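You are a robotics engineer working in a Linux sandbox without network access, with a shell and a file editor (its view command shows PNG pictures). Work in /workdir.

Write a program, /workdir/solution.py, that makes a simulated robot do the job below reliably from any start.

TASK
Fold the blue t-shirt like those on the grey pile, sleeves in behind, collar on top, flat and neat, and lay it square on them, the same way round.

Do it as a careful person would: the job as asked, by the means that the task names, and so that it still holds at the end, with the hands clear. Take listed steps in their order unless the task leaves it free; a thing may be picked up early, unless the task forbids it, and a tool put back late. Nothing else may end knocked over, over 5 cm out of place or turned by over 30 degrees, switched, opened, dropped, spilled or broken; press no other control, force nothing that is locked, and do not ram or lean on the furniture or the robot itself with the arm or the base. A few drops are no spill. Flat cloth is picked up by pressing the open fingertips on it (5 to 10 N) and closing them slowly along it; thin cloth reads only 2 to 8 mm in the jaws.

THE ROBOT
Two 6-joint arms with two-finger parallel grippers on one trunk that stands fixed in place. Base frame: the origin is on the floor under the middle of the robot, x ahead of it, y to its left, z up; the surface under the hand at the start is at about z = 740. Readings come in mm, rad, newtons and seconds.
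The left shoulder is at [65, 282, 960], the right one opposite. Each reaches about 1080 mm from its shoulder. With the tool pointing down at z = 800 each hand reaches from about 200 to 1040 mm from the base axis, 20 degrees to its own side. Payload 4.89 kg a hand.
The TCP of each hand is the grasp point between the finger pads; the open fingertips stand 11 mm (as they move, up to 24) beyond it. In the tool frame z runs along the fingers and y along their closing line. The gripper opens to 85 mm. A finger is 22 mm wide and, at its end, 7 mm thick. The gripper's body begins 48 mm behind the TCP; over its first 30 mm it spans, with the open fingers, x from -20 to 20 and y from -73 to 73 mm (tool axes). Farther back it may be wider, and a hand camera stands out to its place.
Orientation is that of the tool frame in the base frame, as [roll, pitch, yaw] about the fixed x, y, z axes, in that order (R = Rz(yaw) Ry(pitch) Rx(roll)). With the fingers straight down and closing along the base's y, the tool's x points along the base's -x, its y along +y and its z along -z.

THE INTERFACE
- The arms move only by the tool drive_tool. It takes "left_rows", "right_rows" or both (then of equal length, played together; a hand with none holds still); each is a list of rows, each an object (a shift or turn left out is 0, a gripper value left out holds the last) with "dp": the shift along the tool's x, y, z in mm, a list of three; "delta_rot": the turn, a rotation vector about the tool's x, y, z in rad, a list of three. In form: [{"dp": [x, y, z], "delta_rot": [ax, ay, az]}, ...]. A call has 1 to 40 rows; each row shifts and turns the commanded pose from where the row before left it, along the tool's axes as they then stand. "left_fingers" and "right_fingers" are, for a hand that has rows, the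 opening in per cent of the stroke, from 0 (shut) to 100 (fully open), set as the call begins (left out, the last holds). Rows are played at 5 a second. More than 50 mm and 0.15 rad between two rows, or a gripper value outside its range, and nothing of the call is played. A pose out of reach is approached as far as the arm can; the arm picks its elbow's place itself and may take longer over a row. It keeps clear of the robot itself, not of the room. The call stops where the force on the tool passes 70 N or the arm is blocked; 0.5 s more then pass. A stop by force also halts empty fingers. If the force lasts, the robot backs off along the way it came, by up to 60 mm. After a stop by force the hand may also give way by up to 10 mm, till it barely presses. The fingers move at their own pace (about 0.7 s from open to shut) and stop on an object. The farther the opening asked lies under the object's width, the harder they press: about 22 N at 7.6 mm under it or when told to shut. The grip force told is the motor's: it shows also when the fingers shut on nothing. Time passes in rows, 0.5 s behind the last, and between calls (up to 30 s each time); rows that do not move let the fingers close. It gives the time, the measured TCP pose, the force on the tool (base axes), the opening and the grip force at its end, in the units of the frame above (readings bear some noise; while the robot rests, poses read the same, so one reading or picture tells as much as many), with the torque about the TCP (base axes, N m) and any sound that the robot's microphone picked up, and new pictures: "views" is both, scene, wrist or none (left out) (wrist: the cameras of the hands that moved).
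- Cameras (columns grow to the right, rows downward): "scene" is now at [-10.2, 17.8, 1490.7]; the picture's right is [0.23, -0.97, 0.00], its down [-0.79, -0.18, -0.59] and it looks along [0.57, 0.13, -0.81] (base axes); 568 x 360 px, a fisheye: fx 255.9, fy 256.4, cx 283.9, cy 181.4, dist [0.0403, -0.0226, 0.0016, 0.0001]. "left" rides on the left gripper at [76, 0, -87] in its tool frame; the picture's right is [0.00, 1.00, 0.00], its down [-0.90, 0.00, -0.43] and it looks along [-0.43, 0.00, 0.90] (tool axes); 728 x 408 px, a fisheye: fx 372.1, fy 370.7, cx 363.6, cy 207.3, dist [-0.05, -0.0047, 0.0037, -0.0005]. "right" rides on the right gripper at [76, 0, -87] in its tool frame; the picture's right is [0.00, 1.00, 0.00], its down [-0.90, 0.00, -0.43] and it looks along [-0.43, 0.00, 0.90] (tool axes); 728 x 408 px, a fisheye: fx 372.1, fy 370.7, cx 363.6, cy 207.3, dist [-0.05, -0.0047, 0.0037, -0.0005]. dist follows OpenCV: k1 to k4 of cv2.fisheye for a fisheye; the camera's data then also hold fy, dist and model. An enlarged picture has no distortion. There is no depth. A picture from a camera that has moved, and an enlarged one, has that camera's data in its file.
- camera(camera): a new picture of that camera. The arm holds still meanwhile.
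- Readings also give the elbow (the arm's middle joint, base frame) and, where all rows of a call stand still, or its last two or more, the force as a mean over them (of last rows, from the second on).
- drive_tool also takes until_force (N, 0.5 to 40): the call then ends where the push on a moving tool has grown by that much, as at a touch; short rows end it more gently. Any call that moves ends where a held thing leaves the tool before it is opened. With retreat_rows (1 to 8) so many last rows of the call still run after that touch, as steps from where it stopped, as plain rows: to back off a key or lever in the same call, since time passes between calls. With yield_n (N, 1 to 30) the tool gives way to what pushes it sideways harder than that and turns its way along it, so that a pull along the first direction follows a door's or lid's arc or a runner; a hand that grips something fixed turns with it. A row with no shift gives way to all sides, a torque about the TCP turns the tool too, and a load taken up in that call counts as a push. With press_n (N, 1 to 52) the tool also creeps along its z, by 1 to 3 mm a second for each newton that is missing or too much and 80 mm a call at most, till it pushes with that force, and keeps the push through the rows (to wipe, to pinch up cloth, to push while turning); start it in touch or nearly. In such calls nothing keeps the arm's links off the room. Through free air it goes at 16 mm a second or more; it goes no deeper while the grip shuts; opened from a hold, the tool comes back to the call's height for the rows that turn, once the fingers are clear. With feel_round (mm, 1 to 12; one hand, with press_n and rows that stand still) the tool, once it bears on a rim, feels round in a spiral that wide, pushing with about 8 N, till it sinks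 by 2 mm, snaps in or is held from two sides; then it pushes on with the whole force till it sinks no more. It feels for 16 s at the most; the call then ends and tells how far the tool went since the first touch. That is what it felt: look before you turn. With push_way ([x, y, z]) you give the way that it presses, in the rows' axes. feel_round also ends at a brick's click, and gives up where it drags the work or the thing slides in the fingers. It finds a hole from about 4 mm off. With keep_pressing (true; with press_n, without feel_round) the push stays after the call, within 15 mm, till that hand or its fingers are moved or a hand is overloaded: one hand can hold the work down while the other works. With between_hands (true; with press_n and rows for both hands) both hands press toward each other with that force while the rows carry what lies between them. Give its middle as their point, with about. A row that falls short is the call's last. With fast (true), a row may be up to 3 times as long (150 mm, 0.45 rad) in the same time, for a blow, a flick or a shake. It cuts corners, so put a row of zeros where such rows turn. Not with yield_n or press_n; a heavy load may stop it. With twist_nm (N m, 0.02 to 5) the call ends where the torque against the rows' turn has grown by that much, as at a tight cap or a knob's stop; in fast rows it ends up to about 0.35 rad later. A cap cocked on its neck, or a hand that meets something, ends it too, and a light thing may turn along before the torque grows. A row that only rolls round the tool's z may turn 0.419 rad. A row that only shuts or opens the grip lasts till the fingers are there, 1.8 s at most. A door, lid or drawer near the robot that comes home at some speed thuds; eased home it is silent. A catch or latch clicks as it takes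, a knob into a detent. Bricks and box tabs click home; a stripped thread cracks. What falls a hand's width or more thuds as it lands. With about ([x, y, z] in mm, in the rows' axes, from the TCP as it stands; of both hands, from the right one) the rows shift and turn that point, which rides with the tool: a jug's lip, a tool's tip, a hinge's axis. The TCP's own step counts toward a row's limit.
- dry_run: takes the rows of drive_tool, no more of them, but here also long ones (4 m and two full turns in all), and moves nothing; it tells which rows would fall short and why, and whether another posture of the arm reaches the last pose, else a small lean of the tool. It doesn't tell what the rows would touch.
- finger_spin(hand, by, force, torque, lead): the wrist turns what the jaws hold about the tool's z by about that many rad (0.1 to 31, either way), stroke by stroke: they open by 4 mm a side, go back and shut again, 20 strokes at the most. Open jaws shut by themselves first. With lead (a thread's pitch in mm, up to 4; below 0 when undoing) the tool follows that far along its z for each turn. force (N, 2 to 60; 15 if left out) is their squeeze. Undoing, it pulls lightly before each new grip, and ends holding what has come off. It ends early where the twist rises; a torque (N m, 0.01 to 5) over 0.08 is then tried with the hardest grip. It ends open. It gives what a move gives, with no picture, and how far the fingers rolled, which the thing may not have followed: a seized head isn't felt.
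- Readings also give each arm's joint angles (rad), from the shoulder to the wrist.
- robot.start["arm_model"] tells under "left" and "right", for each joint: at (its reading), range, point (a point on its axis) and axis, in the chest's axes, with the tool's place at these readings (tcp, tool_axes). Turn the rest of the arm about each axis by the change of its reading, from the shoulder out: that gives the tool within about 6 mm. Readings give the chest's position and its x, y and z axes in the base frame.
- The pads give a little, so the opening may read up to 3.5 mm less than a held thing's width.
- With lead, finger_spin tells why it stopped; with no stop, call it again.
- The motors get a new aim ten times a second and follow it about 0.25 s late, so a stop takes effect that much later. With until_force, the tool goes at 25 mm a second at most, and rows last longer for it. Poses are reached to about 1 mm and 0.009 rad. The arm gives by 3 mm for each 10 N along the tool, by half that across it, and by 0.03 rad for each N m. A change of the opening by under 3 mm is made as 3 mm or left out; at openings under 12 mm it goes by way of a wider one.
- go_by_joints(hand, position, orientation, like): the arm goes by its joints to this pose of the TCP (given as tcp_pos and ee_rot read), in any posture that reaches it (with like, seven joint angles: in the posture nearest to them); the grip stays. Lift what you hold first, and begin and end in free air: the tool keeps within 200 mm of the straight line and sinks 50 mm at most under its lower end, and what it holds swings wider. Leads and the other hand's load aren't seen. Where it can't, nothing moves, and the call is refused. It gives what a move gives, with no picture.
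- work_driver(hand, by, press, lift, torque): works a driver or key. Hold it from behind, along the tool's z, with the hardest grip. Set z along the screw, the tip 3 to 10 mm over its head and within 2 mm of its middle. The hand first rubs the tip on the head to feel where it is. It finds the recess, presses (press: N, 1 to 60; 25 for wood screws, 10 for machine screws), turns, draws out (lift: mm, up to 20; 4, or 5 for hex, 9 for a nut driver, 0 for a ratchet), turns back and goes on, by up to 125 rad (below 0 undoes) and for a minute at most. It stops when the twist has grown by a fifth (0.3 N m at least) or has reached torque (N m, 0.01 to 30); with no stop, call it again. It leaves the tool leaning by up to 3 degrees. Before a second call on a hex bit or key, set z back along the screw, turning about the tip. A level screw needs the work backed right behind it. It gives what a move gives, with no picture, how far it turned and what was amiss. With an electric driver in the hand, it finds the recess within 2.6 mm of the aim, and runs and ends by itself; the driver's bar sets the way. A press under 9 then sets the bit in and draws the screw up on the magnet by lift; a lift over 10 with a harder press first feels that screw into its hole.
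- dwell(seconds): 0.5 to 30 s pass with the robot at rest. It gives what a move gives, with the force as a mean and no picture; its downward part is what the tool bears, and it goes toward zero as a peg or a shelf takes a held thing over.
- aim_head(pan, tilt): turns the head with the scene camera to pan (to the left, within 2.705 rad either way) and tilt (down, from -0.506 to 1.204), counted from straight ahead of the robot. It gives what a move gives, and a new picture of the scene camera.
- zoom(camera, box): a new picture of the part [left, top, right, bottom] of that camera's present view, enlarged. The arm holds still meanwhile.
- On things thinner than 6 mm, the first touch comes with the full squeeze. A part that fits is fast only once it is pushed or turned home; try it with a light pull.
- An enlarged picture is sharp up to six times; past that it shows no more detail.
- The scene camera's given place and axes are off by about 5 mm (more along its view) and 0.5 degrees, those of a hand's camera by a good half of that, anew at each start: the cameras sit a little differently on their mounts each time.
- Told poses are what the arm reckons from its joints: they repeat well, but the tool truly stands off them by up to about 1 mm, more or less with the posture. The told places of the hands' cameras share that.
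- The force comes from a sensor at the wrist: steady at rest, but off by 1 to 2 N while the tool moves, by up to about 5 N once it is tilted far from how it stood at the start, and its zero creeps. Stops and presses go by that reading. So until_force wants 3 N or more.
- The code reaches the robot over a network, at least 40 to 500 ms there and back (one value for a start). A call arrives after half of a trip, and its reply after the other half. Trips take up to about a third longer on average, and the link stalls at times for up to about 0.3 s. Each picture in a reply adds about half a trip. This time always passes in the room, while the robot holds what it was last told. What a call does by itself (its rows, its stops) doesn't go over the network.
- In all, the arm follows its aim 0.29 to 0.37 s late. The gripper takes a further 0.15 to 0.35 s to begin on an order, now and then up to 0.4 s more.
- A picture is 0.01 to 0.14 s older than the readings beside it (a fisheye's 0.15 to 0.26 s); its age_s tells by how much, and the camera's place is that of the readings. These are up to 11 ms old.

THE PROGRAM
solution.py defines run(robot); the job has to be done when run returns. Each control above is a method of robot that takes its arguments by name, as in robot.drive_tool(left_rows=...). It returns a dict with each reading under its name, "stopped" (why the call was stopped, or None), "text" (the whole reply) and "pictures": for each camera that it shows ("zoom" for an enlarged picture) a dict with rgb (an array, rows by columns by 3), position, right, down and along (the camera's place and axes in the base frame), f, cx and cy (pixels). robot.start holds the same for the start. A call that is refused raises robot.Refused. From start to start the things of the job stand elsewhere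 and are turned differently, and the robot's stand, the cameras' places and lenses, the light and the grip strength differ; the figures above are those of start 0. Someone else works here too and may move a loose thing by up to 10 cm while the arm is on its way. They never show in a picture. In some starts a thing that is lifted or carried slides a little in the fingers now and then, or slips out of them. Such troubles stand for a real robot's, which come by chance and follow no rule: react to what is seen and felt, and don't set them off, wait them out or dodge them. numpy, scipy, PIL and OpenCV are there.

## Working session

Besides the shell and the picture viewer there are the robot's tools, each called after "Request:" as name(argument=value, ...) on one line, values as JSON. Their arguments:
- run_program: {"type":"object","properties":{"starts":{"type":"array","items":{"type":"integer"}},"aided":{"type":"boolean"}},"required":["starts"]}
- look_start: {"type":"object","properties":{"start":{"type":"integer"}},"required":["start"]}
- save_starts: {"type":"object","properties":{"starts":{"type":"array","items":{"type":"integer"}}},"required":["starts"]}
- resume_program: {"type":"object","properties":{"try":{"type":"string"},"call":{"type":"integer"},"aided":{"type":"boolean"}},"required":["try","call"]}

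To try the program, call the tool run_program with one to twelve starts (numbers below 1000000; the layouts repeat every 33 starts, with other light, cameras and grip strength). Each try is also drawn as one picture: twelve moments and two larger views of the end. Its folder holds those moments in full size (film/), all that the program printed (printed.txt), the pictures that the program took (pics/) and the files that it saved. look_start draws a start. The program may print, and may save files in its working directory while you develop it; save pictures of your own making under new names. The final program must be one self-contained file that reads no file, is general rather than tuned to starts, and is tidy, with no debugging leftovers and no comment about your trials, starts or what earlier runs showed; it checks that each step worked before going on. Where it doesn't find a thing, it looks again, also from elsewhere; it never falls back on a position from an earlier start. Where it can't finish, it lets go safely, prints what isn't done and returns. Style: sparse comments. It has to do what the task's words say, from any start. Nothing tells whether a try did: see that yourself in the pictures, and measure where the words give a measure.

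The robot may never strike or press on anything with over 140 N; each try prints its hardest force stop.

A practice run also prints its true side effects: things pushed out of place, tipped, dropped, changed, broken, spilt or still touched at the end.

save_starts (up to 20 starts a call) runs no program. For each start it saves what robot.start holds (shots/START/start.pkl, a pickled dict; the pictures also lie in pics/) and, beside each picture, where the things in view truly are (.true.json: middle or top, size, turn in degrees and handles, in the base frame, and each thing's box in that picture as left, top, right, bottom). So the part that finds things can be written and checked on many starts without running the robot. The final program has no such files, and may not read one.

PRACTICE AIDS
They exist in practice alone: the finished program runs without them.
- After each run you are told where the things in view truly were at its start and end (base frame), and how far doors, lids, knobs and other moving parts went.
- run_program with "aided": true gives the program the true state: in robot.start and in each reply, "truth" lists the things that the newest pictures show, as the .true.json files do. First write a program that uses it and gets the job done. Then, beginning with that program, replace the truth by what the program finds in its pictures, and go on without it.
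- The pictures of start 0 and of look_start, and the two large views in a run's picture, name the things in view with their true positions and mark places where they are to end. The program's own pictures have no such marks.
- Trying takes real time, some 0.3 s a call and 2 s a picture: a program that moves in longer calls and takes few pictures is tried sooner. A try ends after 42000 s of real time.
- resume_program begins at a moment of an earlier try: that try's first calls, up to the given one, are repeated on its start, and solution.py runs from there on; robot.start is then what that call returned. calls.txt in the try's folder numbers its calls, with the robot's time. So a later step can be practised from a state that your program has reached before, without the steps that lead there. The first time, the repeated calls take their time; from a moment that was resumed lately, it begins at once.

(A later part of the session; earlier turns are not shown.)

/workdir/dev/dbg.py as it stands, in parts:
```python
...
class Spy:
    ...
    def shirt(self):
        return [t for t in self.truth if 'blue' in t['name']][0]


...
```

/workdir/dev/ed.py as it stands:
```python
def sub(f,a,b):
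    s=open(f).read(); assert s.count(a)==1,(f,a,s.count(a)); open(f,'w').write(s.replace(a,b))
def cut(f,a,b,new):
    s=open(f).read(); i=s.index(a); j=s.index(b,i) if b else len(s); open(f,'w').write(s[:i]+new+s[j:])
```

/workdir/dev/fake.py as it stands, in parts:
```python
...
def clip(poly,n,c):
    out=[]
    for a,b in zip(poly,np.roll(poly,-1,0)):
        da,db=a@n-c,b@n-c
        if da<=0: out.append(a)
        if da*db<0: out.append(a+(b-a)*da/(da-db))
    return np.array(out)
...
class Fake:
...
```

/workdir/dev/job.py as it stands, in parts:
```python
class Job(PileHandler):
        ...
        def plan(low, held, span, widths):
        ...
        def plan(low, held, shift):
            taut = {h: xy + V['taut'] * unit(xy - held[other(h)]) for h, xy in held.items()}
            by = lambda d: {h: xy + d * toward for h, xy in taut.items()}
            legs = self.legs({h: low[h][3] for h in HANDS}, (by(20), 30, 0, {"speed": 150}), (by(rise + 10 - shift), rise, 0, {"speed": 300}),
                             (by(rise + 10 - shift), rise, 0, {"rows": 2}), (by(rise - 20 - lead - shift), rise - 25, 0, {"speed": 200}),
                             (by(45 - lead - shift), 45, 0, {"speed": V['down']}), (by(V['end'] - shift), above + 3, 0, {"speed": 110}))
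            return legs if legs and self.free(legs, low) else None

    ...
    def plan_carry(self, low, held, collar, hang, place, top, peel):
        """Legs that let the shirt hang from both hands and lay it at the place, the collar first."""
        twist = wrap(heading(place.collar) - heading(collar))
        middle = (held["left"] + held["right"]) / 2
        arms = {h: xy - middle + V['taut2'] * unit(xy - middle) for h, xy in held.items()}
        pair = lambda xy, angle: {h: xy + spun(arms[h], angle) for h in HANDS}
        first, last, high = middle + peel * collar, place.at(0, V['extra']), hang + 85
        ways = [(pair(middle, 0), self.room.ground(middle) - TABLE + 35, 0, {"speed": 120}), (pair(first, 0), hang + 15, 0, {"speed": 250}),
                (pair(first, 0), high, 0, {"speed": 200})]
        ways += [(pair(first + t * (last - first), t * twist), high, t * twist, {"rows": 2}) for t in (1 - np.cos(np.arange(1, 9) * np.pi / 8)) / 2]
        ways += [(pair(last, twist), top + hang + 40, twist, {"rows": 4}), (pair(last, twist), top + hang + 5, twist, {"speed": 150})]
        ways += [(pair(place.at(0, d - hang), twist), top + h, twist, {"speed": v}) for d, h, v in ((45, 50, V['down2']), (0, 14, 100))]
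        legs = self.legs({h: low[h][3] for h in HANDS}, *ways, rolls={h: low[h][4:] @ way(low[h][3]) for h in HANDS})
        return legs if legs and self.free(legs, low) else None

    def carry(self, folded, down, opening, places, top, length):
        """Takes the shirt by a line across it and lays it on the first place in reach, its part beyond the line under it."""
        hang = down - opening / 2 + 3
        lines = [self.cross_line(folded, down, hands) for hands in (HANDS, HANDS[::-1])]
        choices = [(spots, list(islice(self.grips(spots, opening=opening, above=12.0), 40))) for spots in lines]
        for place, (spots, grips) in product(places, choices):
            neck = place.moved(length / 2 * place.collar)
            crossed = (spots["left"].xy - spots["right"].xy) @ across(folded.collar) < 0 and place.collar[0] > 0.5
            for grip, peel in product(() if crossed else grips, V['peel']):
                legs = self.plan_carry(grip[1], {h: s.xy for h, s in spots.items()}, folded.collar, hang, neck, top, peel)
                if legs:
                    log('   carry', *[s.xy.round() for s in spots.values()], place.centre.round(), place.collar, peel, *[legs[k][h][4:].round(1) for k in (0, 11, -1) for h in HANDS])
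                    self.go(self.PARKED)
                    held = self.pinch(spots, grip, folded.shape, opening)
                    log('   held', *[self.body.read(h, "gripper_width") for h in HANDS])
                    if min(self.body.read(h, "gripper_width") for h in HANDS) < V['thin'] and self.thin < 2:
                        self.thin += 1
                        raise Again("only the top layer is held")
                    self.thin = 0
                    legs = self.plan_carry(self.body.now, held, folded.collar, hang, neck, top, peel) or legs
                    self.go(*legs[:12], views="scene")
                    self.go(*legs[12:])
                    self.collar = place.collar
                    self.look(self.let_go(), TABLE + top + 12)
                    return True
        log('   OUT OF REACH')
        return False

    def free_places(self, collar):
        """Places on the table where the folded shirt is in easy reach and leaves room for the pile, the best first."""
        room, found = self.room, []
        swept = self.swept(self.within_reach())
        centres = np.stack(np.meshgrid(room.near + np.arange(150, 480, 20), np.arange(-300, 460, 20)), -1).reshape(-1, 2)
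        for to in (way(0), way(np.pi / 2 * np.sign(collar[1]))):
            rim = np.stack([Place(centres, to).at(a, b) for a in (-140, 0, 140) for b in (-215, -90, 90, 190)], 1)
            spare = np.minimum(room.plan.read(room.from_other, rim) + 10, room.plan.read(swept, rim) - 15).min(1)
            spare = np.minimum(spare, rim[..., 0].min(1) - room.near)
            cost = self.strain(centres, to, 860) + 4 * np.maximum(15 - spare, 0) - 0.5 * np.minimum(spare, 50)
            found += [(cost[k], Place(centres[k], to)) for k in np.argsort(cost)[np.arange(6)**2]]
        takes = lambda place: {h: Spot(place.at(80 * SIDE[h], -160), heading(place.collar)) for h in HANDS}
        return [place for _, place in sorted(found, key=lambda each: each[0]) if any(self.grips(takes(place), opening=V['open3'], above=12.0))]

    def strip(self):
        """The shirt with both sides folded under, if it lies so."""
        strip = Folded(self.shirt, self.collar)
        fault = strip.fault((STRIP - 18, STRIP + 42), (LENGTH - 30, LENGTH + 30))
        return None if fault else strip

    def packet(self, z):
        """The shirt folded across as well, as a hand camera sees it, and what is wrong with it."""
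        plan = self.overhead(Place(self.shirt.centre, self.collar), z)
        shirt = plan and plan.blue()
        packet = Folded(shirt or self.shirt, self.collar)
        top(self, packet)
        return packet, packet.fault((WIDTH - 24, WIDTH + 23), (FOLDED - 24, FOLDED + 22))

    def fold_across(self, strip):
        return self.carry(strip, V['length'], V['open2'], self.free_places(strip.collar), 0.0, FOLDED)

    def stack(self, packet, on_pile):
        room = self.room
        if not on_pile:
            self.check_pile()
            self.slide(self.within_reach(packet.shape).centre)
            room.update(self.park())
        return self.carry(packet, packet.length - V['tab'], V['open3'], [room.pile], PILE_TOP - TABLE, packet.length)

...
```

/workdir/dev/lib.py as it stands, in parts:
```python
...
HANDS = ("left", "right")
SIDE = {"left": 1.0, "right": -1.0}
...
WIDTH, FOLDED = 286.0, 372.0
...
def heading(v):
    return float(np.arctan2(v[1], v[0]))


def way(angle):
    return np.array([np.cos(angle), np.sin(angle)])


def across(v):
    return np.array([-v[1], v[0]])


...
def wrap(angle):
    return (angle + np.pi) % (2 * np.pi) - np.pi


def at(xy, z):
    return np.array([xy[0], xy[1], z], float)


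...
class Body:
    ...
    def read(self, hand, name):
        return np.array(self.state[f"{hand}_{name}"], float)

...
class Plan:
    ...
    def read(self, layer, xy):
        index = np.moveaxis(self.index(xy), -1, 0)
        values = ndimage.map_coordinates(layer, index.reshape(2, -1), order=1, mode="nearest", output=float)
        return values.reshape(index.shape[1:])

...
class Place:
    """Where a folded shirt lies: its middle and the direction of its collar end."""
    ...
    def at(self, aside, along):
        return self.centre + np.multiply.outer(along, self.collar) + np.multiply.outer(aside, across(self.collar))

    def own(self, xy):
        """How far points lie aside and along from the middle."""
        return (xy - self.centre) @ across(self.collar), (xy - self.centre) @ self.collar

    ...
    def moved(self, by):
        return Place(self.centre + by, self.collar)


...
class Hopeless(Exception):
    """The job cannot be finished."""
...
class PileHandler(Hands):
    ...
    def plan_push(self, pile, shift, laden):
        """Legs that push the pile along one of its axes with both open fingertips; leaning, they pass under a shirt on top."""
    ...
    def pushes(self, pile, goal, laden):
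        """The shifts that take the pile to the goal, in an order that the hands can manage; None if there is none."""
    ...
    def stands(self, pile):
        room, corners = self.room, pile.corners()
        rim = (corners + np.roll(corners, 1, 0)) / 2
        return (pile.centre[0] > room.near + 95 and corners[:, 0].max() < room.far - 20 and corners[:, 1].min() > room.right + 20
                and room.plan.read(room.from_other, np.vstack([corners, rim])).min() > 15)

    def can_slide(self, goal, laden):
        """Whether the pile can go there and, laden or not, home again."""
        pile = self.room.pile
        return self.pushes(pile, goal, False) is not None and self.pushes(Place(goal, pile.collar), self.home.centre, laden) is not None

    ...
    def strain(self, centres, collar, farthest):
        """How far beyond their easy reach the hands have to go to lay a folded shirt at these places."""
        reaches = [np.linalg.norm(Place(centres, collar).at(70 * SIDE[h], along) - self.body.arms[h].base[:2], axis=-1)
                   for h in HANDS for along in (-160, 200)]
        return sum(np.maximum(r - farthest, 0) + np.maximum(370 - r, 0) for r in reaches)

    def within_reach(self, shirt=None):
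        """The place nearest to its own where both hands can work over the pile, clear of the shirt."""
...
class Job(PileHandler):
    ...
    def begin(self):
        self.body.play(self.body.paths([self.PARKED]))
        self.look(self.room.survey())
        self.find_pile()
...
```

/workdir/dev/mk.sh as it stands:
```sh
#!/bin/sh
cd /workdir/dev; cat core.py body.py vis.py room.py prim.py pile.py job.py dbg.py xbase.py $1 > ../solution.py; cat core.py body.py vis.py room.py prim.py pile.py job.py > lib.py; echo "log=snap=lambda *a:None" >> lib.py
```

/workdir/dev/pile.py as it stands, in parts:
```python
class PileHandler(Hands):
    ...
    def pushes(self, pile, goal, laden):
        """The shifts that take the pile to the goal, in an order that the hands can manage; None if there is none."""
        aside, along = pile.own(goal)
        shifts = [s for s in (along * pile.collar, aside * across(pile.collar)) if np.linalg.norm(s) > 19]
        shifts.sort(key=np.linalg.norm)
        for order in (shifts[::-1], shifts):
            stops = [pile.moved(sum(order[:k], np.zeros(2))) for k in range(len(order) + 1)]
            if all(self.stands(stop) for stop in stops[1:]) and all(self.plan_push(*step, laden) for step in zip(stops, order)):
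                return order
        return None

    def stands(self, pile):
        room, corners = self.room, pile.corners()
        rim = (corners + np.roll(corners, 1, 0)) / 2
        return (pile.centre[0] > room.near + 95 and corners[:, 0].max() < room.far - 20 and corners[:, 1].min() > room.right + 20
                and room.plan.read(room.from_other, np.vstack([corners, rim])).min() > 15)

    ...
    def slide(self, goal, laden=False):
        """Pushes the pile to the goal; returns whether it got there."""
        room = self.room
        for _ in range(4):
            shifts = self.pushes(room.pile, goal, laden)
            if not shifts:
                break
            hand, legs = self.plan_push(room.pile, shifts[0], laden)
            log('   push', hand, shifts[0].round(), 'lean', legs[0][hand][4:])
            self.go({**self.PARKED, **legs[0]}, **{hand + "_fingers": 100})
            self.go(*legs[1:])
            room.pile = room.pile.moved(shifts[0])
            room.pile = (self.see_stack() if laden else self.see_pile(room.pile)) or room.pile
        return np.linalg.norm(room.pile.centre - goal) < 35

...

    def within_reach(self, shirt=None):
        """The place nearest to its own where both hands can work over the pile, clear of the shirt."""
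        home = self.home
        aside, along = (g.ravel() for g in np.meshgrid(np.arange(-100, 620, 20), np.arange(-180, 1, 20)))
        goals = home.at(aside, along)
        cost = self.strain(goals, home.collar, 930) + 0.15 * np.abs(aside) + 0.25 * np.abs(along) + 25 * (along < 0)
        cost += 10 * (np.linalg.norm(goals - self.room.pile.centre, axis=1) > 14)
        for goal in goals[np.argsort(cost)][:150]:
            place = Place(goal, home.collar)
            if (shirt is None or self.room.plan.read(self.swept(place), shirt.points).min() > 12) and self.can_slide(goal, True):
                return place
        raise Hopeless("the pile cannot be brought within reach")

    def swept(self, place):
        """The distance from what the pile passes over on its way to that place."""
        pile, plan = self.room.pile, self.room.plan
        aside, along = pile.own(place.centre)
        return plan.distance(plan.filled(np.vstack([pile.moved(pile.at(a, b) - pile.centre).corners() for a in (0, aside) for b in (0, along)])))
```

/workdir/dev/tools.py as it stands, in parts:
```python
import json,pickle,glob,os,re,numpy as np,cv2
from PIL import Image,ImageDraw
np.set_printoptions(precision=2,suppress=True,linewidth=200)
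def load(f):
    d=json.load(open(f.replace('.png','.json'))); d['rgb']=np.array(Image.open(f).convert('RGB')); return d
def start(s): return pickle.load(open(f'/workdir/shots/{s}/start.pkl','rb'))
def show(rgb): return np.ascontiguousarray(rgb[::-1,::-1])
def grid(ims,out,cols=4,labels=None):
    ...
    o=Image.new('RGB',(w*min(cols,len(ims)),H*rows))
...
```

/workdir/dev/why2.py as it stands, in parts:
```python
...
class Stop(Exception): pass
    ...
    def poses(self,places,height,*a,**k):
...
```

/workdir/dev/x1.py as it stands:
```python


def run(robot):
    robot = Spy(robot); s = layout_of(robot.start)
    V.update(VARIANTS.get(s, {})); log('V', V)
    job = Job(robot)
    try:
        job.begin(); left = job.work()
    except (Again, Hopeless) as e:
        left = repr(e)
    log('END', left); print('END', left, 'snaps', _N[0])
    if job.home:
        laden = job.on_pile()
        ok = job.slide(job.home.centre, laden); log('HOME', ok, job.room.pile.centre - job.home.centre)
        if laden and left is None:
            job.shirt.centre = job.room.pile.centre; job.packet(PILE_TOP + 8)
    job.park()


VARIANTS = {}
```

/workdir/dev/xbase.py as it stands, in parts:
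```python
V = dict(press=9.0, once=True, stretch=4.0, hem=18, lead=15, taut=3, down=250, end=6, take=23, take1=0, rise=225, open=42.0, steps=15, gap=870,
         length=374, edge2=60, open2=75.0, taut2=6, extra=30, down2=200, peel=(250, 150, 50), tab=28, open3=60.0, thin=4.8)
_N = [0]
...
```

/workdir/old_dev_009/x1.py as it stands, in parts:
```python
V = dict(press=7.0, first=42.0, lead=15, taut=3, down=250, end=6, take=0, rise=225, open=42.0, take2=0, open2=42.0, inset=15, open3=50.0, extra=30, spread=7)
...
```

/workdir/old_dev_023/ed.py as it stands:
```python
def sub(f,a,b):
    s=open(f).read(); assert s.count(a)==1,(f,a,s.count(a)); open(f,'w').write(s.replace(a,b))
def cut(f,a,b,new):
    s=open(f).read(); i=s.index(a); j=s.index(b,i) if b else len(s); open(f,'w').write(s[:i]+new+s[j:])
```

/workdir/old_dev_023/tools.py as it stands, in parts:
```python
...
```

```bash
cd /workdir/dev; python - <<'E'
from ed import *
sub('job.py','''            cost = self.strain(centres, to, 860) + 4 * np.maximum(15 - spare, 0) - 0.5 * np.minimum(spare, 50)
            found += [(cost[k], Place(centres[k], to)) for k in np.argsort(cost)[np.arange(6)**2]]
''','''            cost = self.strain(centres, to, 860) + 4 * np.maximum(15 - spare, 0) - 0.5 * np.minimum(spare, 50)
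            easy = cost - 3 * np.clip(30 - room.plan.read(swept, rim).min(1), 0, 150)
            found += [(cost[k], Place(centres[k], to)) for order in (cost, easy) for k in np.argsort(order)[np.arange(5)**2]]
''')
E
sh mk.sh x1.py; python why2.py 30 | cut -c1-900; grep 'folded\|push\|carry\|END' /tmp/fake/log.txt | cut -c1-150
```

```text
spots {'left': array([666., 152.]), 'right': array([808., 152.])} grips 14 [13, 12]
spots {'right': array([666., 152.]), 'left': array([808., 152.])} grips 34 [20, 10]
[([781.0, 380.0], [1.0, 0.0]), ([761.0, 360.0], [1.0, 0.0]), ([781.0, 400.0], [1.0, 0.0]), ([781.0, 420.0], [1.0, 0.0]), ([761.0, 320.0], [1.0, 0.0]), ([701.0, 420.0], [0.0, 1.0]), ([701.0, 420.0], [0.0, 1.0]), ([701.0, 400.0], [0.0, 1.0]), ([701.0, 400.0], [0.0, 1.0]), ([701.0, 380.0], [0.0, 1.0]), ([721.0, 360.0], [0.0, 1.0]), ([741.0, 340.0], [0.0, 1.0])]
[((354, (660, 400), (800, 400)), 168), ((354, (800, 400), (660, 400)), 119), ((354, (640, 300), (800, 300)), 96), ((424, (640, 300), (800, 300)), 76), ((424, (640, 320), (800, 320)), 70), ((424, (800, 300), (640, 300)), 63), ((424, (800, 200), (640, 200)), 63), ((424, (780, 500), (620, 500)), 60)]
[[array([665.53, 152.04, 766.78,  -0.  ,   0.  ,  -0.  ]), array([812.73, 151.75, 769.7 ,  -0.  ,  -0.36,   0.  ])], [array([663.76, 152.05, 767.99,  -0.  ,   0.12,  -0.  ]), array([811.04, 151.75, 768.97,  -0.  ,  -0.24,   0.  ])], [array([662.02, 152.05, 768.97,  -0.  ,   0.24,  -0.  ]), array([809.3 , 151.76, 767.99,  -0.  ,  -0.12,   0.  ])]]
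   push right [ -28. -159.] lean [-0. -0.]
   folded [737. 182.] [0. 1.] size 262 688 ext 263 690 fill 0.968 notch 21 peaks [ 66. -85.]
```

```bash
cd /workdir/dev; python - <<'E'
from ed import *
sub('job.py','''            easy = cost - 3 * np.clip(30 - room.plan.read(swept, rim).min(1), 0, 150)
            found += [(cost[k], Place(centres[k], to)) for order in (cost, easy) for k in np.argsort(order)[np.arange(5)**2]]
''','''            found += [(cost[k] + 60 * (to @ collar < -0.5), Place(centres[k], to)) for k in np.argsort(cost)[np.arange(6)**2]]
''')
sub('job.py',"for to in (way(0), way(np.pi / 2 * np.sign(collar[1]))):","for to in (way(0), way(np.pi / 2), way(-np.pi / 2)):")
sub('job.py',"twist = wrap(heading(place.collar) - heading(collar))","twist = heading(place.collar) - heading(collar)")
sub('job.py',"< 0 and place.collar[0] > 0.5","< 0 and place.collar @ folded.collar < 0.5")
sub('xbase.py',"peel=(250, 150, 50)","peel=(250, 150, 50, -100)")
E
sh mk.sh x1.py; python why2.py 30 | cut -c1-900; grep 'folded\|push\|carry\|END' /tmp/fake/log.txt | cut -c1-150
```

```text
spots {'left': array([666., 152.]), 'right': array([808., 152.])} grips 14 [13, 12]
spots {'right': array([666., 152.]), 'left': array([808., 152.])} grips 34 [20, 10]
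[([781.0, 380.0], [1.0, 0.0]), ([761.0, 360.0], [1.0, 0.0]), ([781.0, 400.0], [1.0, 0.0]), ([781.0, 420.0], [1.0, 0.0]), ([701.0, 420.0], [0.0, 1.0]), ([701.0, 400.0], [0.0, 1.0]), ([721.0, 360.0], [0.0, 1.0])]
[((354, (660, 400), (800, 400)), 98), ((424, (640, 300), (800, 300)), 60), ((354, (640, 300), (800, 300)), 56), ((354, (800, 400), (660, 400)), 51), ((424, (800, 200), (640, 200)), 36), ((424, (780, 540), (620, 540)), 29), ((424, (880, 360), (940, 220)), 28), ((424, (640, 320), (800, 320)), 28)]
[[array([665.53, 152.04, 766.78,  -0.  ,   0.  ,  -0.  ]), array([812.73, 151.75, 769.7 ,  -0.  ,  -0.36,   0.  ])], [array([663.76, 152.05, 767.99,  -0.  ,   0.12,  -0.  ]), array([811.04, 151.75, 768.97,  -0.  ,  -0.24,   0.  ])], [array([662.02, 152.05, 768.97,  -0.  ,   0.24,  -0.  ]), array([809.3 , 151.76, 767.99,  -0.  ,  -0.12,   0.  ])]]
   push right [ -28. -159.] lean [-0. -0.]
   folded [737. 182.] [0. 1.] size 262 688 ext 263 690 fill 0.968 notch 21 peaks [ 66. -85.]
```

```bash
cd /workdir/dev; python - <<'E'
import sys; sys.argv=['x']; sys.path.insert(0,'/workdir/dev')
from fake import *
for n in (30,5,3,31,13):
    F=Fake(n); j=S.Job(S.Spy(F)); j.begin(); r=j.room; h=j.home
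    g=j.within_reach(); print(n,h.centre,g.centre, [j.can_slide(h.at(a,b),True) for a,b in ((0,-60),(100,-60),(200,-60),(200,-120),(300,-120))])
E
```

```text
30 [ 845.5  -222.36] [702.72   5.7 ] [True, True, True, True, True]
5 [ 853.89 -547.72] [680.78 -85.08] [True, True, True, True, True]
3 [ 754.57 -230.67] [ 670.46 -113.51] [True, True, True, True, True]
31 [ 741.81 -651.87] [ 659.19 -179.03] [True, True, True, False, False]
13 [ 737.59 -445.95] [721.97  -6.22] [True, True, True, True, True]
```

```bash
cd /workdir/dev; python - <<'E'
import sys; sys.argv=['x']; sys.path.insert(0,'/workdir/dev')
from fake import *
for n in (30,13):
  F=Fake(n); j=S.Job(S.Spy(F)); j.begin(); r=j.room; h=j.home
  for b in (-180,-120,-60):
    for a in (60,120,200,300,400):
        g=h.at(a,b); P=S.Place(g,h.collar); print(n,a,b,g.round(),round(j.strain(g,h.collar,930)),j.stands(P),j.pushes(h,g,False) is not None,j.pushes(P,h.centre,True) is not None,end=' | ')
    print()
E
```

```text
30 60 -180 [ 679. -132.] 46 True True True | 30 120 -180 [689. -73.] 25 True True True | 30 200 -180 [703.   6.] 3 True True True | 30 300 -180 [720. 104.] 14 True True True | 30 400 -180 [737. 203.] 76 True True True | 
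30 60 -120 [ 738. -143.] 102 True True True | 30 120 -120 [748. -83.] 82 True True True | 30 200 -120 [762.  -5.] 71 True True True | 30 300 -120 [779.  94.] 106 True True True | 30 400 -120 [796. 192.] 158 True True True | 
30 60 -60 [ 797. -153.] 165 True True True | 30 120 -60 [807. -94.] 168 True True True | 30 200 -60 [821. -15.] 182 True True True | 30 300 -60 [838.  83.] 215 True True True | 30 400 -60 [855. 182.] 265 True True True | 
13 60 -180 [ 556. -392.] 109 True True False | 13 120 -180 [ 553. -332.] 70 True True True | 13 200 -180 [ 551. -252.] 24 True True True | 13 300 -180 [ 547. -153.] 0 False False True | 13 400 -180 [544. -53.] 0 False False True | 
13 60 -120 [ 616. -390.] 121 True True True | 13 120 -120 [ 613. -330.] 78 True True True | 13 200 -120 [ 611. -250.] 25 True True True | 13 300 -120 [ 607. -150.] 0 True True True | 13 400 -120 [603. -50.] 0 True True True | 
13 60 -60 [ 675. -388.] 163 True True True | 13 120 -60 [ 673. -328.] 122 True True True | 13 200 -60 [ 671. -248.] 71 True True True | 13 300 -60 [ 667. -148.] 13 True True True | 13 400 -60 [663. -48.] 0 True True True | 
```

```bash
cd /workdir/dev; python - <<'E'
from ed import *
sub('pile.py','''    def within_reach(self, shirt=None):
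        """The place nearest to its own where both hands can work over the pile, clear of the shirt."""''','''    def within_reach(self, shirt=None):
        """A place near its own where both hands can work over the pile, clear of the shirt."""''')
sub('pile.py',"+ 0.15 * np.abs(aside) +","+ 0.42 * np.abs(aside) +")
E
sh mk.sh x1.py; (OMP_NUM_THREADS=1 timeout 560 python fake.py $(seq 0 2 32) > /tmp/f1.txt 2>&1 &  OMP_NUM_THREADS=1 timeout 560 python fake2.py $(seq 1 2 31) > /tmp/f2.txt 2>&1; wait); cat /tmp/f1.txt /tmp/f2.txt | cut -c1-220 | grep -v 'END None.* 0 $'; grep -h 'carry' /tmp/fake*/log.txt | awk 'NR%2==0' | cut -c10-200 | head -40
```

```text
4 400 .llfffsp.Pp. END None snaps 12 [-8. -1.] clock 230.7 cpu 7 7 ['placed: ARMS -2']
16 400 .llfffsp.Pp. END None snaps 12 [ 1. -3.] clock 211.2 cpu 7 3 ['strip: unreachable right [789.  46. 847.] [0.39 1.39 0.   1.17 1.48 0.38] -2']
1 250 .llfffsp.llfff. END the shirt could not be folded neatly snaps 16 [-0.  1.] clock 293.3 cpu 20 2 ['relined']
5 550 .llfffsp.llfff. END the shirt could not be folded neatly snaps 16 [0. 0.] clock 290.3 cpu 11 2 ['relined']
11 300 .llfffsp.Pp. END None snaps 12 [-8. -1.] clock 232.6 cpu 7 7 ['placed: ARMS -7']
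13 450 .llfffsp.Pp. END None snaps 12 [-6. -3.] clock 240.0 cpu 7 1 ['placed: ARMS -0']
15 450 .llfffsp.Pp. END None snaps 12 [-7. -3.] clock 232.4 cpu 6 11 ['placed: ARMS -1']
[404. 264.] [405.  96.] [ 525. -157.] [ 0.98 -0.19] 250 [-0.  0.] [-0.  0.] [ 0.3 -0.1] [0. 0.] [0. 0.] [0. 0.]
[392. 244.] [394.  76.] [ 564. -240.] [ 1.   -0.05] 250 [-0.  0.] [-0.  0.] [ 0.5 -0. ] [0. 0.] [0. 0.] [0. 0.]
[484. 166.] [482.  -3.] [ 559. -243.] [ 1.   -0.02] 250 [0. 0.] [0. 0.] [ 0.5 -0. ] [0. 0.] [0. 0.] [0. 0.]
[374. 204.] [375.  36.] [ 500. -357.] [1.   0.09] 250 [-0.  0.] [-0.  0.] [0.7 0.1] [-0.  0.] [-0.  0.] [-0.  0.]
[442. 146.] [442. -22.] [ 505. -328.] [1.   0.01] 250 [0. 0.] [0. 0.] [0.6 0. ] [-0.  0.] [-0.  0.] [-0.  0.]
[412. 325.] [412. 157.] [483. -89.] [ 1.   -0.04] 250 [-0.  0.] [-0.  0.] [0. 0.] [0. 0.] [0. 0.] [0. 0.]
[401. 264.] [401.  98.] [ 594. -169.] [ 0.98 -0.21] 250 [-0.  0.] [-0.  0.] [ 0.5 -0.1] [0. 0.] [0. 0.] [0. 0.]
[445. 164.] [446.  -4.] [ 555. -303.] [0.99 0.11] 250 [-0.  0.] [-0.  0.] [0.6 0.1] [-0.  0.] [-0.  0.] [-0.  0.]
[483. 163.] [482.  -3.] [ 616. -302.] [0.93 0.36] 250 [0. 0.] [0. 0.] [0.7 0.3] [-0.  0.] [-0.  0.] [-0.  0.]
[424. 224.] [424.  58.] [ 573. -223.] [ 0.99 -0.11] 250 [0. 0.] [0. 0.] [ 0.5 -0.1] [0. 0.] [0. 0.] [0. 0.]
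[373. 184.] [372.  18.] [ 555. -317.] [0.99 0.14] 250 [0. 0.] [0. 0.] [0.7 0.1] [-0.  0.] [-0.  0.] [-0.  0.]
[484. 204.] [484.  36.] [ 619. -201.] [1.   0.04] 250 [0. 0.] [0. 0.] [0.6 0. ] [-0.  0.] [-0.  0.] [-0.  0.]
[422. 365.] [422. 197.] [412. -34.] [ 1.   -0.04] 250 [-0.  0.] [-0.  0.] [0. 0.] [0. 0.] [0. 0.] [0. 0.]
[382. 264.] [382.  96.] [ 612. -160.] [ 0.98 -0.2 ] 250 [0. 0.] [0. 0.] [ 0.6 -0.1] [0. 0.] [0. 0.] [0. 0.]
[468. 145.] [468. -23.] [ 573. -353.] [0.93 0.37] 250 [0. 0.] [0. 0.] [0.7 0.3] [-0.  0.] [-0.  0.] [-0.  0.]
[615.  71.] [783.  72.] [ 659. -189.] [ 0.99 -0.17] 150 [0.1 0. ] [-0.1 -0. ] [ 0.7 -0.2] [0.  0.1] [ 0.1 -0.1] [0.  0.1]
[400. 245.] [400.  77.] [ 526. -313.] [0.97 0.22] 250 [0. 0.] [0. 0.] [0.5 0.1] [-0.  0.] [-0.  0.] [-0.  0.]
[882. 156.] [740. 156.] [667. 140.] [ 0. -1.] 150 [0. 0.] [ 0.4 -0. ] [ 0.  -0.3] [0.4 0. ] [0. 0.] [0.4 0. ]
[831. -15.] [691. -15.] [696.  80.] [ 0. -1.] 50 [-0.1 -0.1] [ 0.2 -0. ] [-0.1 -0.7] [ 0.2 -0. ] [-0.1 -0.1] [ 0.2 -0. ]
[482. 106.] [484. -64.] [ 514. -335.] [1.   0.05] 250 [-0.  0.] [-0.  0.] [0.7 0. ] [-0.  0.] [-0.  0.] [-0.  0.]
[653. 369.] [487. 370.] [ 533. -186.] [ 0.96 -0.29] 250 [0. 0.] [ 0.2 -0. ] [ 0.4 -0.1] [0.1 0.2] [0. 0.] [0.1 0.2]
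[578. 349.] [410. 349.] [ 546. -199.] [ 0.98 -0.17] 250 [-0.1 -0. ] [0.1 0. ] [ 0.4 -0.2] [0.  0.1] [ 0.1 -0.1] [0.  0.1]
[707. 288.] [539. 290.] [ 580. -231.] [1.   0.03] 250 [-0.1  0. ] [ 0.1 -0. ] [ 0.4 -0.1] [-0.   0.1] [ 0.1 -0.1] [-0.   0.1]
[707. 290.] [537. 288.] [ 569. -233.] [1.   0.02] 250 [-0.1 -0. ] [0.1 0. ] [ 0.4 -0.1] [-0.   0.1] [ 0.1 -0.1] [-0.   0.1]
[412. 225.] [411.  57.] [ 572. -240.] [ 1.   -0.04] 250 [0. 0.] [0. 0.] [ 0.6 -0. ] [0. 0.] [0. 0.] [0. 0.]
[420. 207.] [421.  37.] [ 589. -248.] [1.   0.05] 250 [-0.  0.] [-0.  0.] [0.6 0. ] [-0.  0.] [-0.  0.] [-0.  0.]
[686. 389.] [518. 388.] [ 690. -128.] [0.99 0.14] 250 [0. 0.] [0.2 0. ] [0.6 0.1] [0.3 0.3] [-0.  0.] [0.2 0.3]
[423. 204.] [424.  36.] [ 586. -232.] [1. 0.] 250 [-0.  0.] [-0.  0.] [0.6 0. ] [-0.  0.] [-0.  0.] [-0.  0.]
[394. 244.] [393.  76.] [ 563. -208.] [ 1.   -0.07] 250 [0. 0.] [0. 0.] [ 0.5 -0. ] [0. 0.] [0. 0.] [0. 0.]
[657. 369.] [489. 369.] [ 540. -196.] [ 0.96 -0.29] 250 [0. 0.] [ 0.2 -0. ] [ 0.5 -0.1] [0.1 0.2] [0. 0.] [0.1 0.2]
[657. 369.] [489. 369.] [ 526. -182.] [ 0.96 -0.29] 250 [0. 0.] [0.2 0. ] [ 0.4 -0.1] [0.1 0.2] [0. 0.] [0.1 0.2]
[729. 309.] [561. 309.] [ 660. -198.] [0.98 0.18] 250 [0.2 0. ] [0.6 0. ] [0.7 0.4] [0.2 0.6] [0.2 0.3] [0.2 0.6]
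```

```bash
cd /workdir/dev; python - <<'E'
from ed import *
sub('pile.py',"def within_reach(self, shirt=None):","def within_reach(self, shirt=None, thrift=0.15):")
sub('pile.py',"+ 0.42 * np.abs(aside) +","+ thrift * np.abs(aside) +")
sub('job.py',"def free_places(self, collar):","def free_places(self, collar, thrift):")
sub('job.py',"self.swept(self.within_reach())","self.swept(self.within_reach(thrift=thrift))")
sub('job.py',"""        return self.carry(strip, V['length'], V['open2'], self.free_places(strip.collar), 0.0, FOLDED)""","""        return any(self.carry(strip, V['length'], V['open2'], self.free_places(strip.collar, thrift), 0.0, FOLDED) for thrift in (0.15, 0.42))""")
E
sh mk.sh x1.py; python fake.py 30 5 1 3 | cut -c1-200
```

```text
30 550 .llfffsp.Pp. END None snaps 12 [-6.  2.] clock 236.8 cpu 24 0 
5 550 .llfffsp.llfff. END the shirt could not be folded neatly snaps 16 [0. 0.] clock 290.3 cpu 13 2 ['relined']
1 250 .llfffsp.Pp. END None snaps 12 [ 0. -1.] clock 216.8 cpu 12 0 
3 500 .llfffsp.Pp. END None snaps 12 [-7. -3.] clock 230.9 cpu 11 0 
```

```bash
cd /workdir/dev; python why2.py 5 | cut -c1-700 | tail -5; grep 'folded\|push\|carry\|END\|pile' /tmp/fake/log.txt | cut -c1-150
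```

```text
spots {'left': array([783., 229.]), 'right': array([615., 228.])} grips 40 [12, 18]
spots {'right': array([783., 229.]), 'left': array([615., 228.])} grips 8 [8, 13]
[([859.0, -286.0], [1.0, -0.0])]
[((388, (980, -140), (900, -300)), 36), ((388, (1020, -160), (980, -340)), 36), ((388, (1020, -140), (980, -320)), 35), ((388, (1020, -120), (980, -300)), 27), ((388, (780, 320), (600, 320)), 7), ((388, (780, -40), (600, -40)), 4), ((388, (780, 60), (600, 60)), 4), ((388, (780, 160), (600, 160)), 4)]
[[array([776.28, 229.34, 773.64,   0.01,   0.36,   0.  ]), array([606.17, 228.19, 773.92,   0.01,   0.48,   0.  ])], [array([776.28, 229.34, 773.64,   0.01,   0.36,   0.  ]), array([604.22, 228.18, 773.88,   0.01,   0.6 ,   0.  ])], [array([776.28, 229.34, 773.64,   0.01,   0.36,   0.  ]), array([602.42, 228.16, 773.52,   0.01,   0.72,   0.  ])]]
   pile [ 853.89 -547.72] [ 1.   -0.01] 290 358 21
   push right [ -1. -76.] lean [-0.  -0.2]
   pile [ 852.45 -623.79] [ 1.   -0.01] 290 358 20
   folded [761. -46.] [-0. -1.] size 260 687 ext 260 689 fill 0.972 notch 21 peaks [ 86. -64.]
   carry [831. -15.] [691. -15.] [696.  80.] [ 0. -1.] 50 [-0.1 -0.1] [ 0.2 -0. ] [-0.1 -0.7] [ 0.2 -0. ] [-0.1 -0.1] [ 0.2 -0. ]
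   folded [699.  78.] [ 0.01 -1.  ] size 288 358 ext 290 362 fill 0.942 notch 23 peaks [ 73. -73.]
   pile [ 852.77 -623.7 ] [ 1.   -0.02] 290 359 21
   push right [  6. 336.] lean [-0.01 -0.5 ]
   pile [ 858.79 -286.34] [ 1.   -0.02] 289 358 21
```

```bash
cd /workdir/dev; python - <<'E'
from ed import *
sub('job.py',"for k in np.argsort(cost)[np.arange(6)**2]]\n        takes","for k in np.argsort(cost)[np.arange(7)**2] if spare[k] > -15]\n        takes")
E
sh mk.sh x1.py; (OMP_NUM_THREADS=1 timeout 560 python fake.py $(seq 0 2 32) > /tmp/f1.txt 2>&1 &  OMP_NUM_THREADS=1 timeout 560 python fake2.py $(seq 1 2 31) > /tmp/f2.txt 2>&1; wait); cat /tmp/f1.txt /tmp/f2.txt | cut -c1-220 | grep -v 'END None.* 0 $'
```

```text
16 400 .llfffsp.Pp. END None snaps 12 [ 1. -3.] clock 211.2 cpu 7 3 ['strip: unreachable right [789.  46. 847.] [0.39 1.39 0.   1.17 1.48 0.38] -2']
5 550 .llfffsp.llfff. END the shirt could not be folded neatly snaps 16 [0. 0.] clock 290.3 cpu 12 2 ['relined']
11 300 .llfffsp.Pp. END None snaps 12 [-0. -2.] clock 214.0 cpu 7 1 ['placed: unreachable right [672.  77. 906.] [ 0.63  1.34  0.    0.88  1.97 -0.67] -1']
31 500 .llfffsllfffs END Hopeless('the pile cannot be brought within reach') snaps 14 [  28. -160.] clock 248.7 cpu 9 2 ['relined']
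```

```bash
cd /workdir/dev; for n in 5 31; do python why2.py $n | cut -c1-600 | tail -5; grep 'folded\|push\|carry\|END\|pile' /tmp/fake/log.txt | cut -c1-150; done
```

```text
spots {'left': array([783., 229.]), 'right': array([615., 228.])} grips 40 [12, 18]
spots {'right': array([783., 229.]), 'left': array([615., 228.])} grips 8 [8, 13]
[([859.0, -286.0], [1.0, -0.0])]
[((388, (980, -140), (900, -300)), 36), ((388, (1020, -160), (980, -340)), 36), ((388, (1020, -140), (980, -320)), 35), ((388, (1020, -120), (980, -300)), 27), ((388, (780, 320), (600, 320)), 7), ((388, (780, -40), (600, -40)), 4), ((388, (780, 60), (600, 60)), 4), ((388, (780, 160), (600, 160)), 4)]
[[array([776.28, 229.34, 773.64,   0.01,   0.36,   0.  ]), array([606.17, 228.19, 773.92,   0.01,   0.48,   0.  ])], [array([776.28, 229.34, 773.64,   0.01,   0.36,   0.  ]), array([604.22, 228.18, 773.88,   0.01,   0.6 ,   0.  ])], [array([776.28, 229.34, 773.64,   0.01,   0.36,   0.  ]), array([602.42, 228.16, 773.52,   0.01,   0.72,   0.  ])]]
   pile [ 853.89 -547.72] [ 1.   -0.01] 290 358 21
   push right [ -1. -76.] lean [-0.  -0.2]
   pile [ 852.45 -623.79] [ 1.   -0.01] 290 358 20
   folded [761. -46.] [-0. -1.] size 260 687 ext 260 689 fill 0.972 notch 21 peaks [ 86. -64.]
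   carry [831. -15.] [691. -15.] [696.  80.] [ 0. -1.] 50 [-0.1 -0.1] [ 0.2 -0. ] [-0.1 -0.7] [ 0.2 -0. ] [-0.1 -0.1] [ 0.2 -0. ]
   folded [699.  78.] [ 0.01 -1.  ] size 288 358 ext 290 362 fill 0.942 notch 23 peaks [ 73. -73.]
   pile [ 852.77 -623.7 ] [ 1.   -0.02] 290 359 21
   push right [  6. 336.] lean [-0.01 -0.5 ]
   pile [ 858.79 -286.34] [ 1.   -0.02] 289 358 21
spots {'left': array([ 867., -186.]), 'right': array([ 727., -186.])} grips 0 [4, 13]
spots {'right': array([ 867., -186.]), 'left': array([ 727., -186.])} grips 21 [9, 14]
[]
[]
[[array([ 866.52, -186.29,  766.78,   -0.  ,    0.  ,   -0.  ]), array([ 721.32, -186.21,  769.7 ,   -0.  ,    0.36,   -0.  ])], [array([ 868.29, -186.29,  767.99,   -0.  ,   -0.12,    0.  ]), array([ 723.01, -186.21,  768.97,   -0.  ,    0.24,   -0.  ])], [array([ 866.52, -186.29,  766.78,   -0.  ,    0.  ,   -0.  ]), array([ 719.7 , -186.21,  770.19,   -0.  ,    0.48,   -0.  ])]]
   pile [ 741.81 -651.87] [0.99 0.17] 289 358 21
   push right [  28. -159.] lean [ 0.03 -0.2 ]
   pile [ 770.11 -811.1 ] [0.99 0.17] 289 358 21
   folded [ 796. -217.] [-0. -1.] size 260 686 ext 262 689 fill 0.97 notch 21 peaks [ 66. -84.]
```

```bash
cd /workdir/dev; python - <<'E'
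from ed import *
cut('pile.py','    def within_reach(','    def swept(','''    def can_lay(self, place):
        """Whether both hands reach high over the collar end of a pile at that place, and down to its other end."""
        yaws = dict.fromkeys(HANDS, heading(place.collar) - np.pi / 2)
        yaws["left"] += np.pi
        rolls = dict.fromkeys(HANDS, -0.15)
        return all(self.poses({h: place.at(66 * SIDE[h], along) for h in HANDS}, height, yaws, None, rolls)
                   for along, height in ((225, 480), (225, 380), (-160, 50)))

    def within_reach(self, shirt=None, thrift=0.15):
        """A place near its own where both hands can work over the pile, clear of the shirt."""
        home = self.home
        aside, along = (g.ravel() for g in np.meshgrid(np.arange(-100, 620, 20), np.arange(-180, 1, 20)))
        goals = home.at(aside, along)
        strain = self.strain(goals, home.collar, 930)
        cost = strain + thrift * np.abs(aside) + 0.25 * np.abs(along) + 25 * (along < 0)
        cost += 10 * (np.linalg.norm(goals - self.room.pile.centre, axis=1) > 14)
        for goal in goals[np.argsort(cost)][np.sort(cost) < cost.min() + 200]:
            place = Place(goal, home.collar)
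            if shirt is None or self.room.plan.read(self.swept(place), shirt.points).min() > 12:
                if self.stands(place) and self.can_lay(place) and self.can_slide(goal, True):
                    return place
        return None

''')
sub('pile.py',"""        strain = self.strain(goals, home.collar, 930)
        cost = strain + thrift""","""        cost = self.strain(goals, home.collar, 930) + thrift""")
sub('job.py','''        room, found = self.room, []
        swept = self.swept(self.within_reach(thrift=thrift))
        centres = np.stack(np.meshgrid(room.near + np.arange(150, 480, 20),''','''        room, found, goal = self.room, [], self.within_reach(thrift=thrift)
        if goal is None:
            raise Hopeless("the pile cannot be brought within reach")
        swept = self.swept(goal)
        centres = np.stack(np.meshgrid(room.near + np.arange(110, 480, 20),''')
sub('job.py',"spare = np.minimum(spare, rim[..., 0].min(1) - room.near)","spare = np.minimum(spare, rim[..., 0].min(1) - room.near + 20 * abs(to[1]))")
sub('job.py','''            self.slide(self.within_reach(packet.shape).centre)
''','''            goal = self.within_reach(packet.shape)
            if goal is None:
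                return False
            self.slide(goal.centre)
''')
E
sh mk.sh x1.py; for n in 5 31 30; do python why2.py $n | cut -c1-600 | tail -5 | grep '^\[('; grep 'folded\|push\|carry\|END' /tmp/fake/log.txt | cut -c1-150; done
```

```text
   push right [ -1. -76.] lean [-0.  -0.2]
   folded [761. -46.] [-0. -1.] size 260 687 ext 260 689 fill 0.972 notch 21 peaks [ 86. -64.]
END Hopeless('the pile cannot be brought within reach')
   push right [ 1. 76.] lean [-0.01 -0.5 ]
[([606.0, 180.0], [0.0, -1.0]), ([606.0, 200.0], [0.0, -1.0]), ([626.0, 200.0], [0.0, -1.0]), ([606.0, 200.0], [0.0, 1.0]), ([606.0, 220.0], [0.0, 1.0]), ([606.0, 260.0], [0.0, 1.0])]
[([657.0, -180.0], [1.0, 0.2])]
   push right [  28. -159.] lean [ 0.03 -0.2 ]
   folded [ 796. -217.] [-0. -1.] size 260 686 ext 262 689 fill 0.97 notch 21 peaks [ 66. -84.]
   carry [ 867. -186.] [ 727. -186.] [606. 180.] [ 0. -1.] 50 [ 0.4 -0. ] [0. 0.] [ 0.4 -0.3] [0. 0.] [ 0.4 -0.3] [0.  0.4]
   folded [604. 178.] [-0.01 -1.  ] size 288 358 ext 291 362 fill 0.94 notch 23 peaks [ 76. -74.]
   push right [-112.  632.] lean [ 0.09 -0.49]
   carry [691. 328.] [521. 330.] [ 657. -180.] [0.98 0.18] 250 [-0.1  0. ] [ 0.1 -0. ] [ 0.5 -0. ] [0.2 0.2] [ 0.1 -0.1] [0.1 0.1]
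   folded [ 656. -180.] [0.99 0.17] size 288 357 ext 289 360 fill 0.945 notch 23 peaks [ 74. -77.]
END None
   push right [  85. -472.] lean [ 0.11 -0.59]
   folded [ 740. -654.] [0.99 0.17] size 288 356 ext 290 360 fill 0.944 notch 22 peaks [ 75. -71.]
[([781.0, 300.0], [1.0, 0.0]), ([781.0, 280.0], [1.0, 0.0]), ([761.0, 260.0], [1.0, 0.0]), ([761.0, 240.0], [1.0, 0.0]), ([821.0, 300.0], [1.0, 0.0]), ([681.0, 360.0], [0.0, 1.0]), ([701.0, 360.0], [0.0, 1.0]), ([681.0, 320.0], [0.0, 1.0]), ([801.0, 360.0], [1.0, 0.0]), ([781.0, 400.0], [1.0, 0.0]), ([721.0, 380.0], [0.0, 1.0]), ([721.0, 400.0], [0.0, 1.0]), ([661.0, 380.0], [0.0, 1.0])]
[((354, (660, 400), (800, 400)), 182), ((354, (640, 300), (800, 300)), 104), ((354, (800, 400), (660, 400)), 102), ((424, (640, 300), (800, 300)), 76), ((424, (800, 200), (640, 200)), 63), ((424, (640, 320), (800, 320)), 56), ((424, (800, 300), (640, 300)), 54), ((354, (800, 300), (640, 300)), 48)]
   push right [ -28. -159.] lean [-0. -0.]
   folded [737. 182.] [0. 1.] size 262 688 ext 263 690 fill 0.968 notch 21 peaks [ 66. -85.]
```

```bash
cd /workdir/dev; python fake.py 30 | cut -c1-150; python - <<'E'
import sys; sys.argv=['x']; sys.path.insert(0,'/workdir/dev')
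from fake import *
for n in (5,):
  F=Fake(n); j=S.Job(S.Spy(F)); j.begin(); r=j.room; h=j.home; p=h.moved(np.array([0,-76.]))
  for b in (-180,-120,-60,0):
    for a in (300,400,460,540,600):
        g=h.at(a,b); P=S.Place(g,h.collar); print(g.round(),round(j.strain(g,h.collar,930)),*[int(x) for x in (j.stands(P),j.can_lay(P),j.pushes(h,g,False) is not None,j.pushes(p,g,False) is not None,j.pushes(P,h.centre,True) is not None)],end=' | ')
    print()
E
```

```text
30 550 .llfffsp.Pp. END None snaps 12 [-6.  2.] clock 236.8 cpu 36 0 
[ 678. -245.] 84 1 0 1 0 1 | [ 680. -145.] 30 1 1 1 0 1 | [681. -85.] 1 1 1 1 0 1 | [682.  -5.] 0 1 0 1 0 1 | [683.  55.] 0 1 1 1 0 0 | 
[ 738. -246.] 134 1 0 1 0 1 | [ 740. -146.] 82 1 0 1 0 1 | [741. -86.] 55 1 0 1 0 1 | [742.  -6.] 38 1 0 1 0 0 | [743.  54.] 42 1 0 1 0 0 | 
[ 798. -247.] 197 1 0 1 0 1 | [ 800. -147.] 165 1 0 1 0 1 | [801. -87.] 154 1 0 1 0 0 | [802.  -7.] 150 1 0 1 0 0 | [803.  53.] 153 1 0 1 0 0 | 
[ 858. -248.] 308 1 0 1 1 1 | [ 860. -148.] 277 1 0 1 1 0 | [861. -88.] 267 1 0 1 1 0 | [862.  -8.] 263 1 0 1 1 0 | [863.  52.] 266 1 0 1 1 0 | 
```

```bash
cd /workdir/dev; python - <<'E'
import sys; sys.argv=['x']; sys.path.insert(0,'/workdir/dev')
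from fake import *
F=Fake(5); j=S.Job(S.Spy(F)); j.begin(); r=j.room; h=j.home; print(j.body.arms['right'].base, r.far)
for x in (845,854,862,870):
  print(x,[(y,int(j.plan_push(S.Place(np.array([x,y*1.]),h.collar),-180*h.collar,False) is not None)) for y in range(-650,200,70)])
E
```

```text
[  60.1 -419.9  960.1] 1246.06884765625
845 [(-650, 0), (-580, 1), (-510, 1), (-440, 1), (-370, 1), (-300, 1), (-230, 1), (-160, 0), (-90, 0), (-20, 0), (50, 0), (120, 0), (190, 0)]
854 [(-650, 0), (-580, 1), (-510, 1), (-440, 1), (-370, 1), (-300, 1), (-230, 0), (-160, 0), (-90, 0), (-20, 0), (50, 0), (120, 0), (190, 0)]
862 [(-650, 0), (-580, 0), (-510, 1), (-440, 1), (-370, 1), (-300, 0), (-230, 0), (-160, 0), (-90, 0), (-20, 0), (50, 0), (120, 0), (190, 0)]
870 [(-650, 0), (-580, 0), (-510, 0), (-440, 0), (-370, 0), (-300, 0), (-230, 0), (-160, 0), (-90, 0), (-20, 0), (50, 0), (120, 0), (190, 0)]
```

```bash
cd /workdir/dev; python - <<'E'
from ed import *
cut('pile.py',"        aside, along = pile.own(goal)\n        shifts","    def stands(",'''        aside, along = pile.own(goal)
        aside, along = aside * across(pile.collar), along * pile.collar
        routes = [(aside, along), (along, aside)][::1 if aside @ aside > along @ along else -1]
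        # The pile's far end is easiest to reach straight ahead of the right arm.
        part = np.clip((self.body.arms["right"].base[1] - pile.centre[1]) / (aside[1] or 1), 0, 1)
        for route in routes + [(part * aside, along, (1 - part) * aside)]:
            shifts = [s for s in route if np.linalg.norm(s) > 19]
            stops = [pile.moved(sum(shifts[:k], np.zeros(2))) for k in range(len(shifts) + 1)]
            if all(self.stands(stop) for stop in stops[1:]) and all(self.plan_push(*step, laden) for step in zip(stops, shifts)):
                return shifts
        return None

''')
sub('pile.py',"for _ in range(4):\n            shifts","for _ in range(6):\n            shifts")
E
sh mk.sh x1.py; (OMP_NUM_THREADS=1 timeout 560 python fake.py $(seq 0 2 32) > /tmp/f1.txt 2>&1 &  OMP_NUM_THREADS=1 timeout 560 python fake2.py $(seq 1 2 31) > /tmp/f2.txt 2>&1; wait); cat /tmp/f1.txt /tmp/f2.txt | cut -c1-220 | grep -v 'END None.* 0 $'; cat /tmp/f1.txt /tmp/f2.txt | grep -o 'cpu [0-9]*' | tr '\n' ' '
```

```text
16 400 .llfffsp.Pp. END None snaps 12 [ 1. -3.] clock 211.2 cpu 8 3 ['strip: unreachable right [789.  46. 847.] [0.39 1.39 0.   1.17 1.48 0.38] -2']
11 300 .llfffsp.Pp. END None snaps 12 [-0. -2.] clock 214.4 cpu 9 1 ['placed: unreachable right [672.  77. 906.] [ 0.63  1.34  0.    0.88  1.97 -0.67] -2']
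cpu 8 cpu 10 cpu 9 cpu 10 cpu 9 cpu 8 cpu 9 cpu 9 cpu 8 cpu 9 cpu 8 cpu 7 cpu 8 cpu 7 cpu 7 cpu 38 cpu 8 cpu 10 cpu 12 cpu 7 cpu 9 cpu 9 cpu 9 cpu 8 cpu 7 cpu 8 cpu 8 cpu 7 cpu 8 cpu 9 cpu 7 cpu 8 cpu 6 
```

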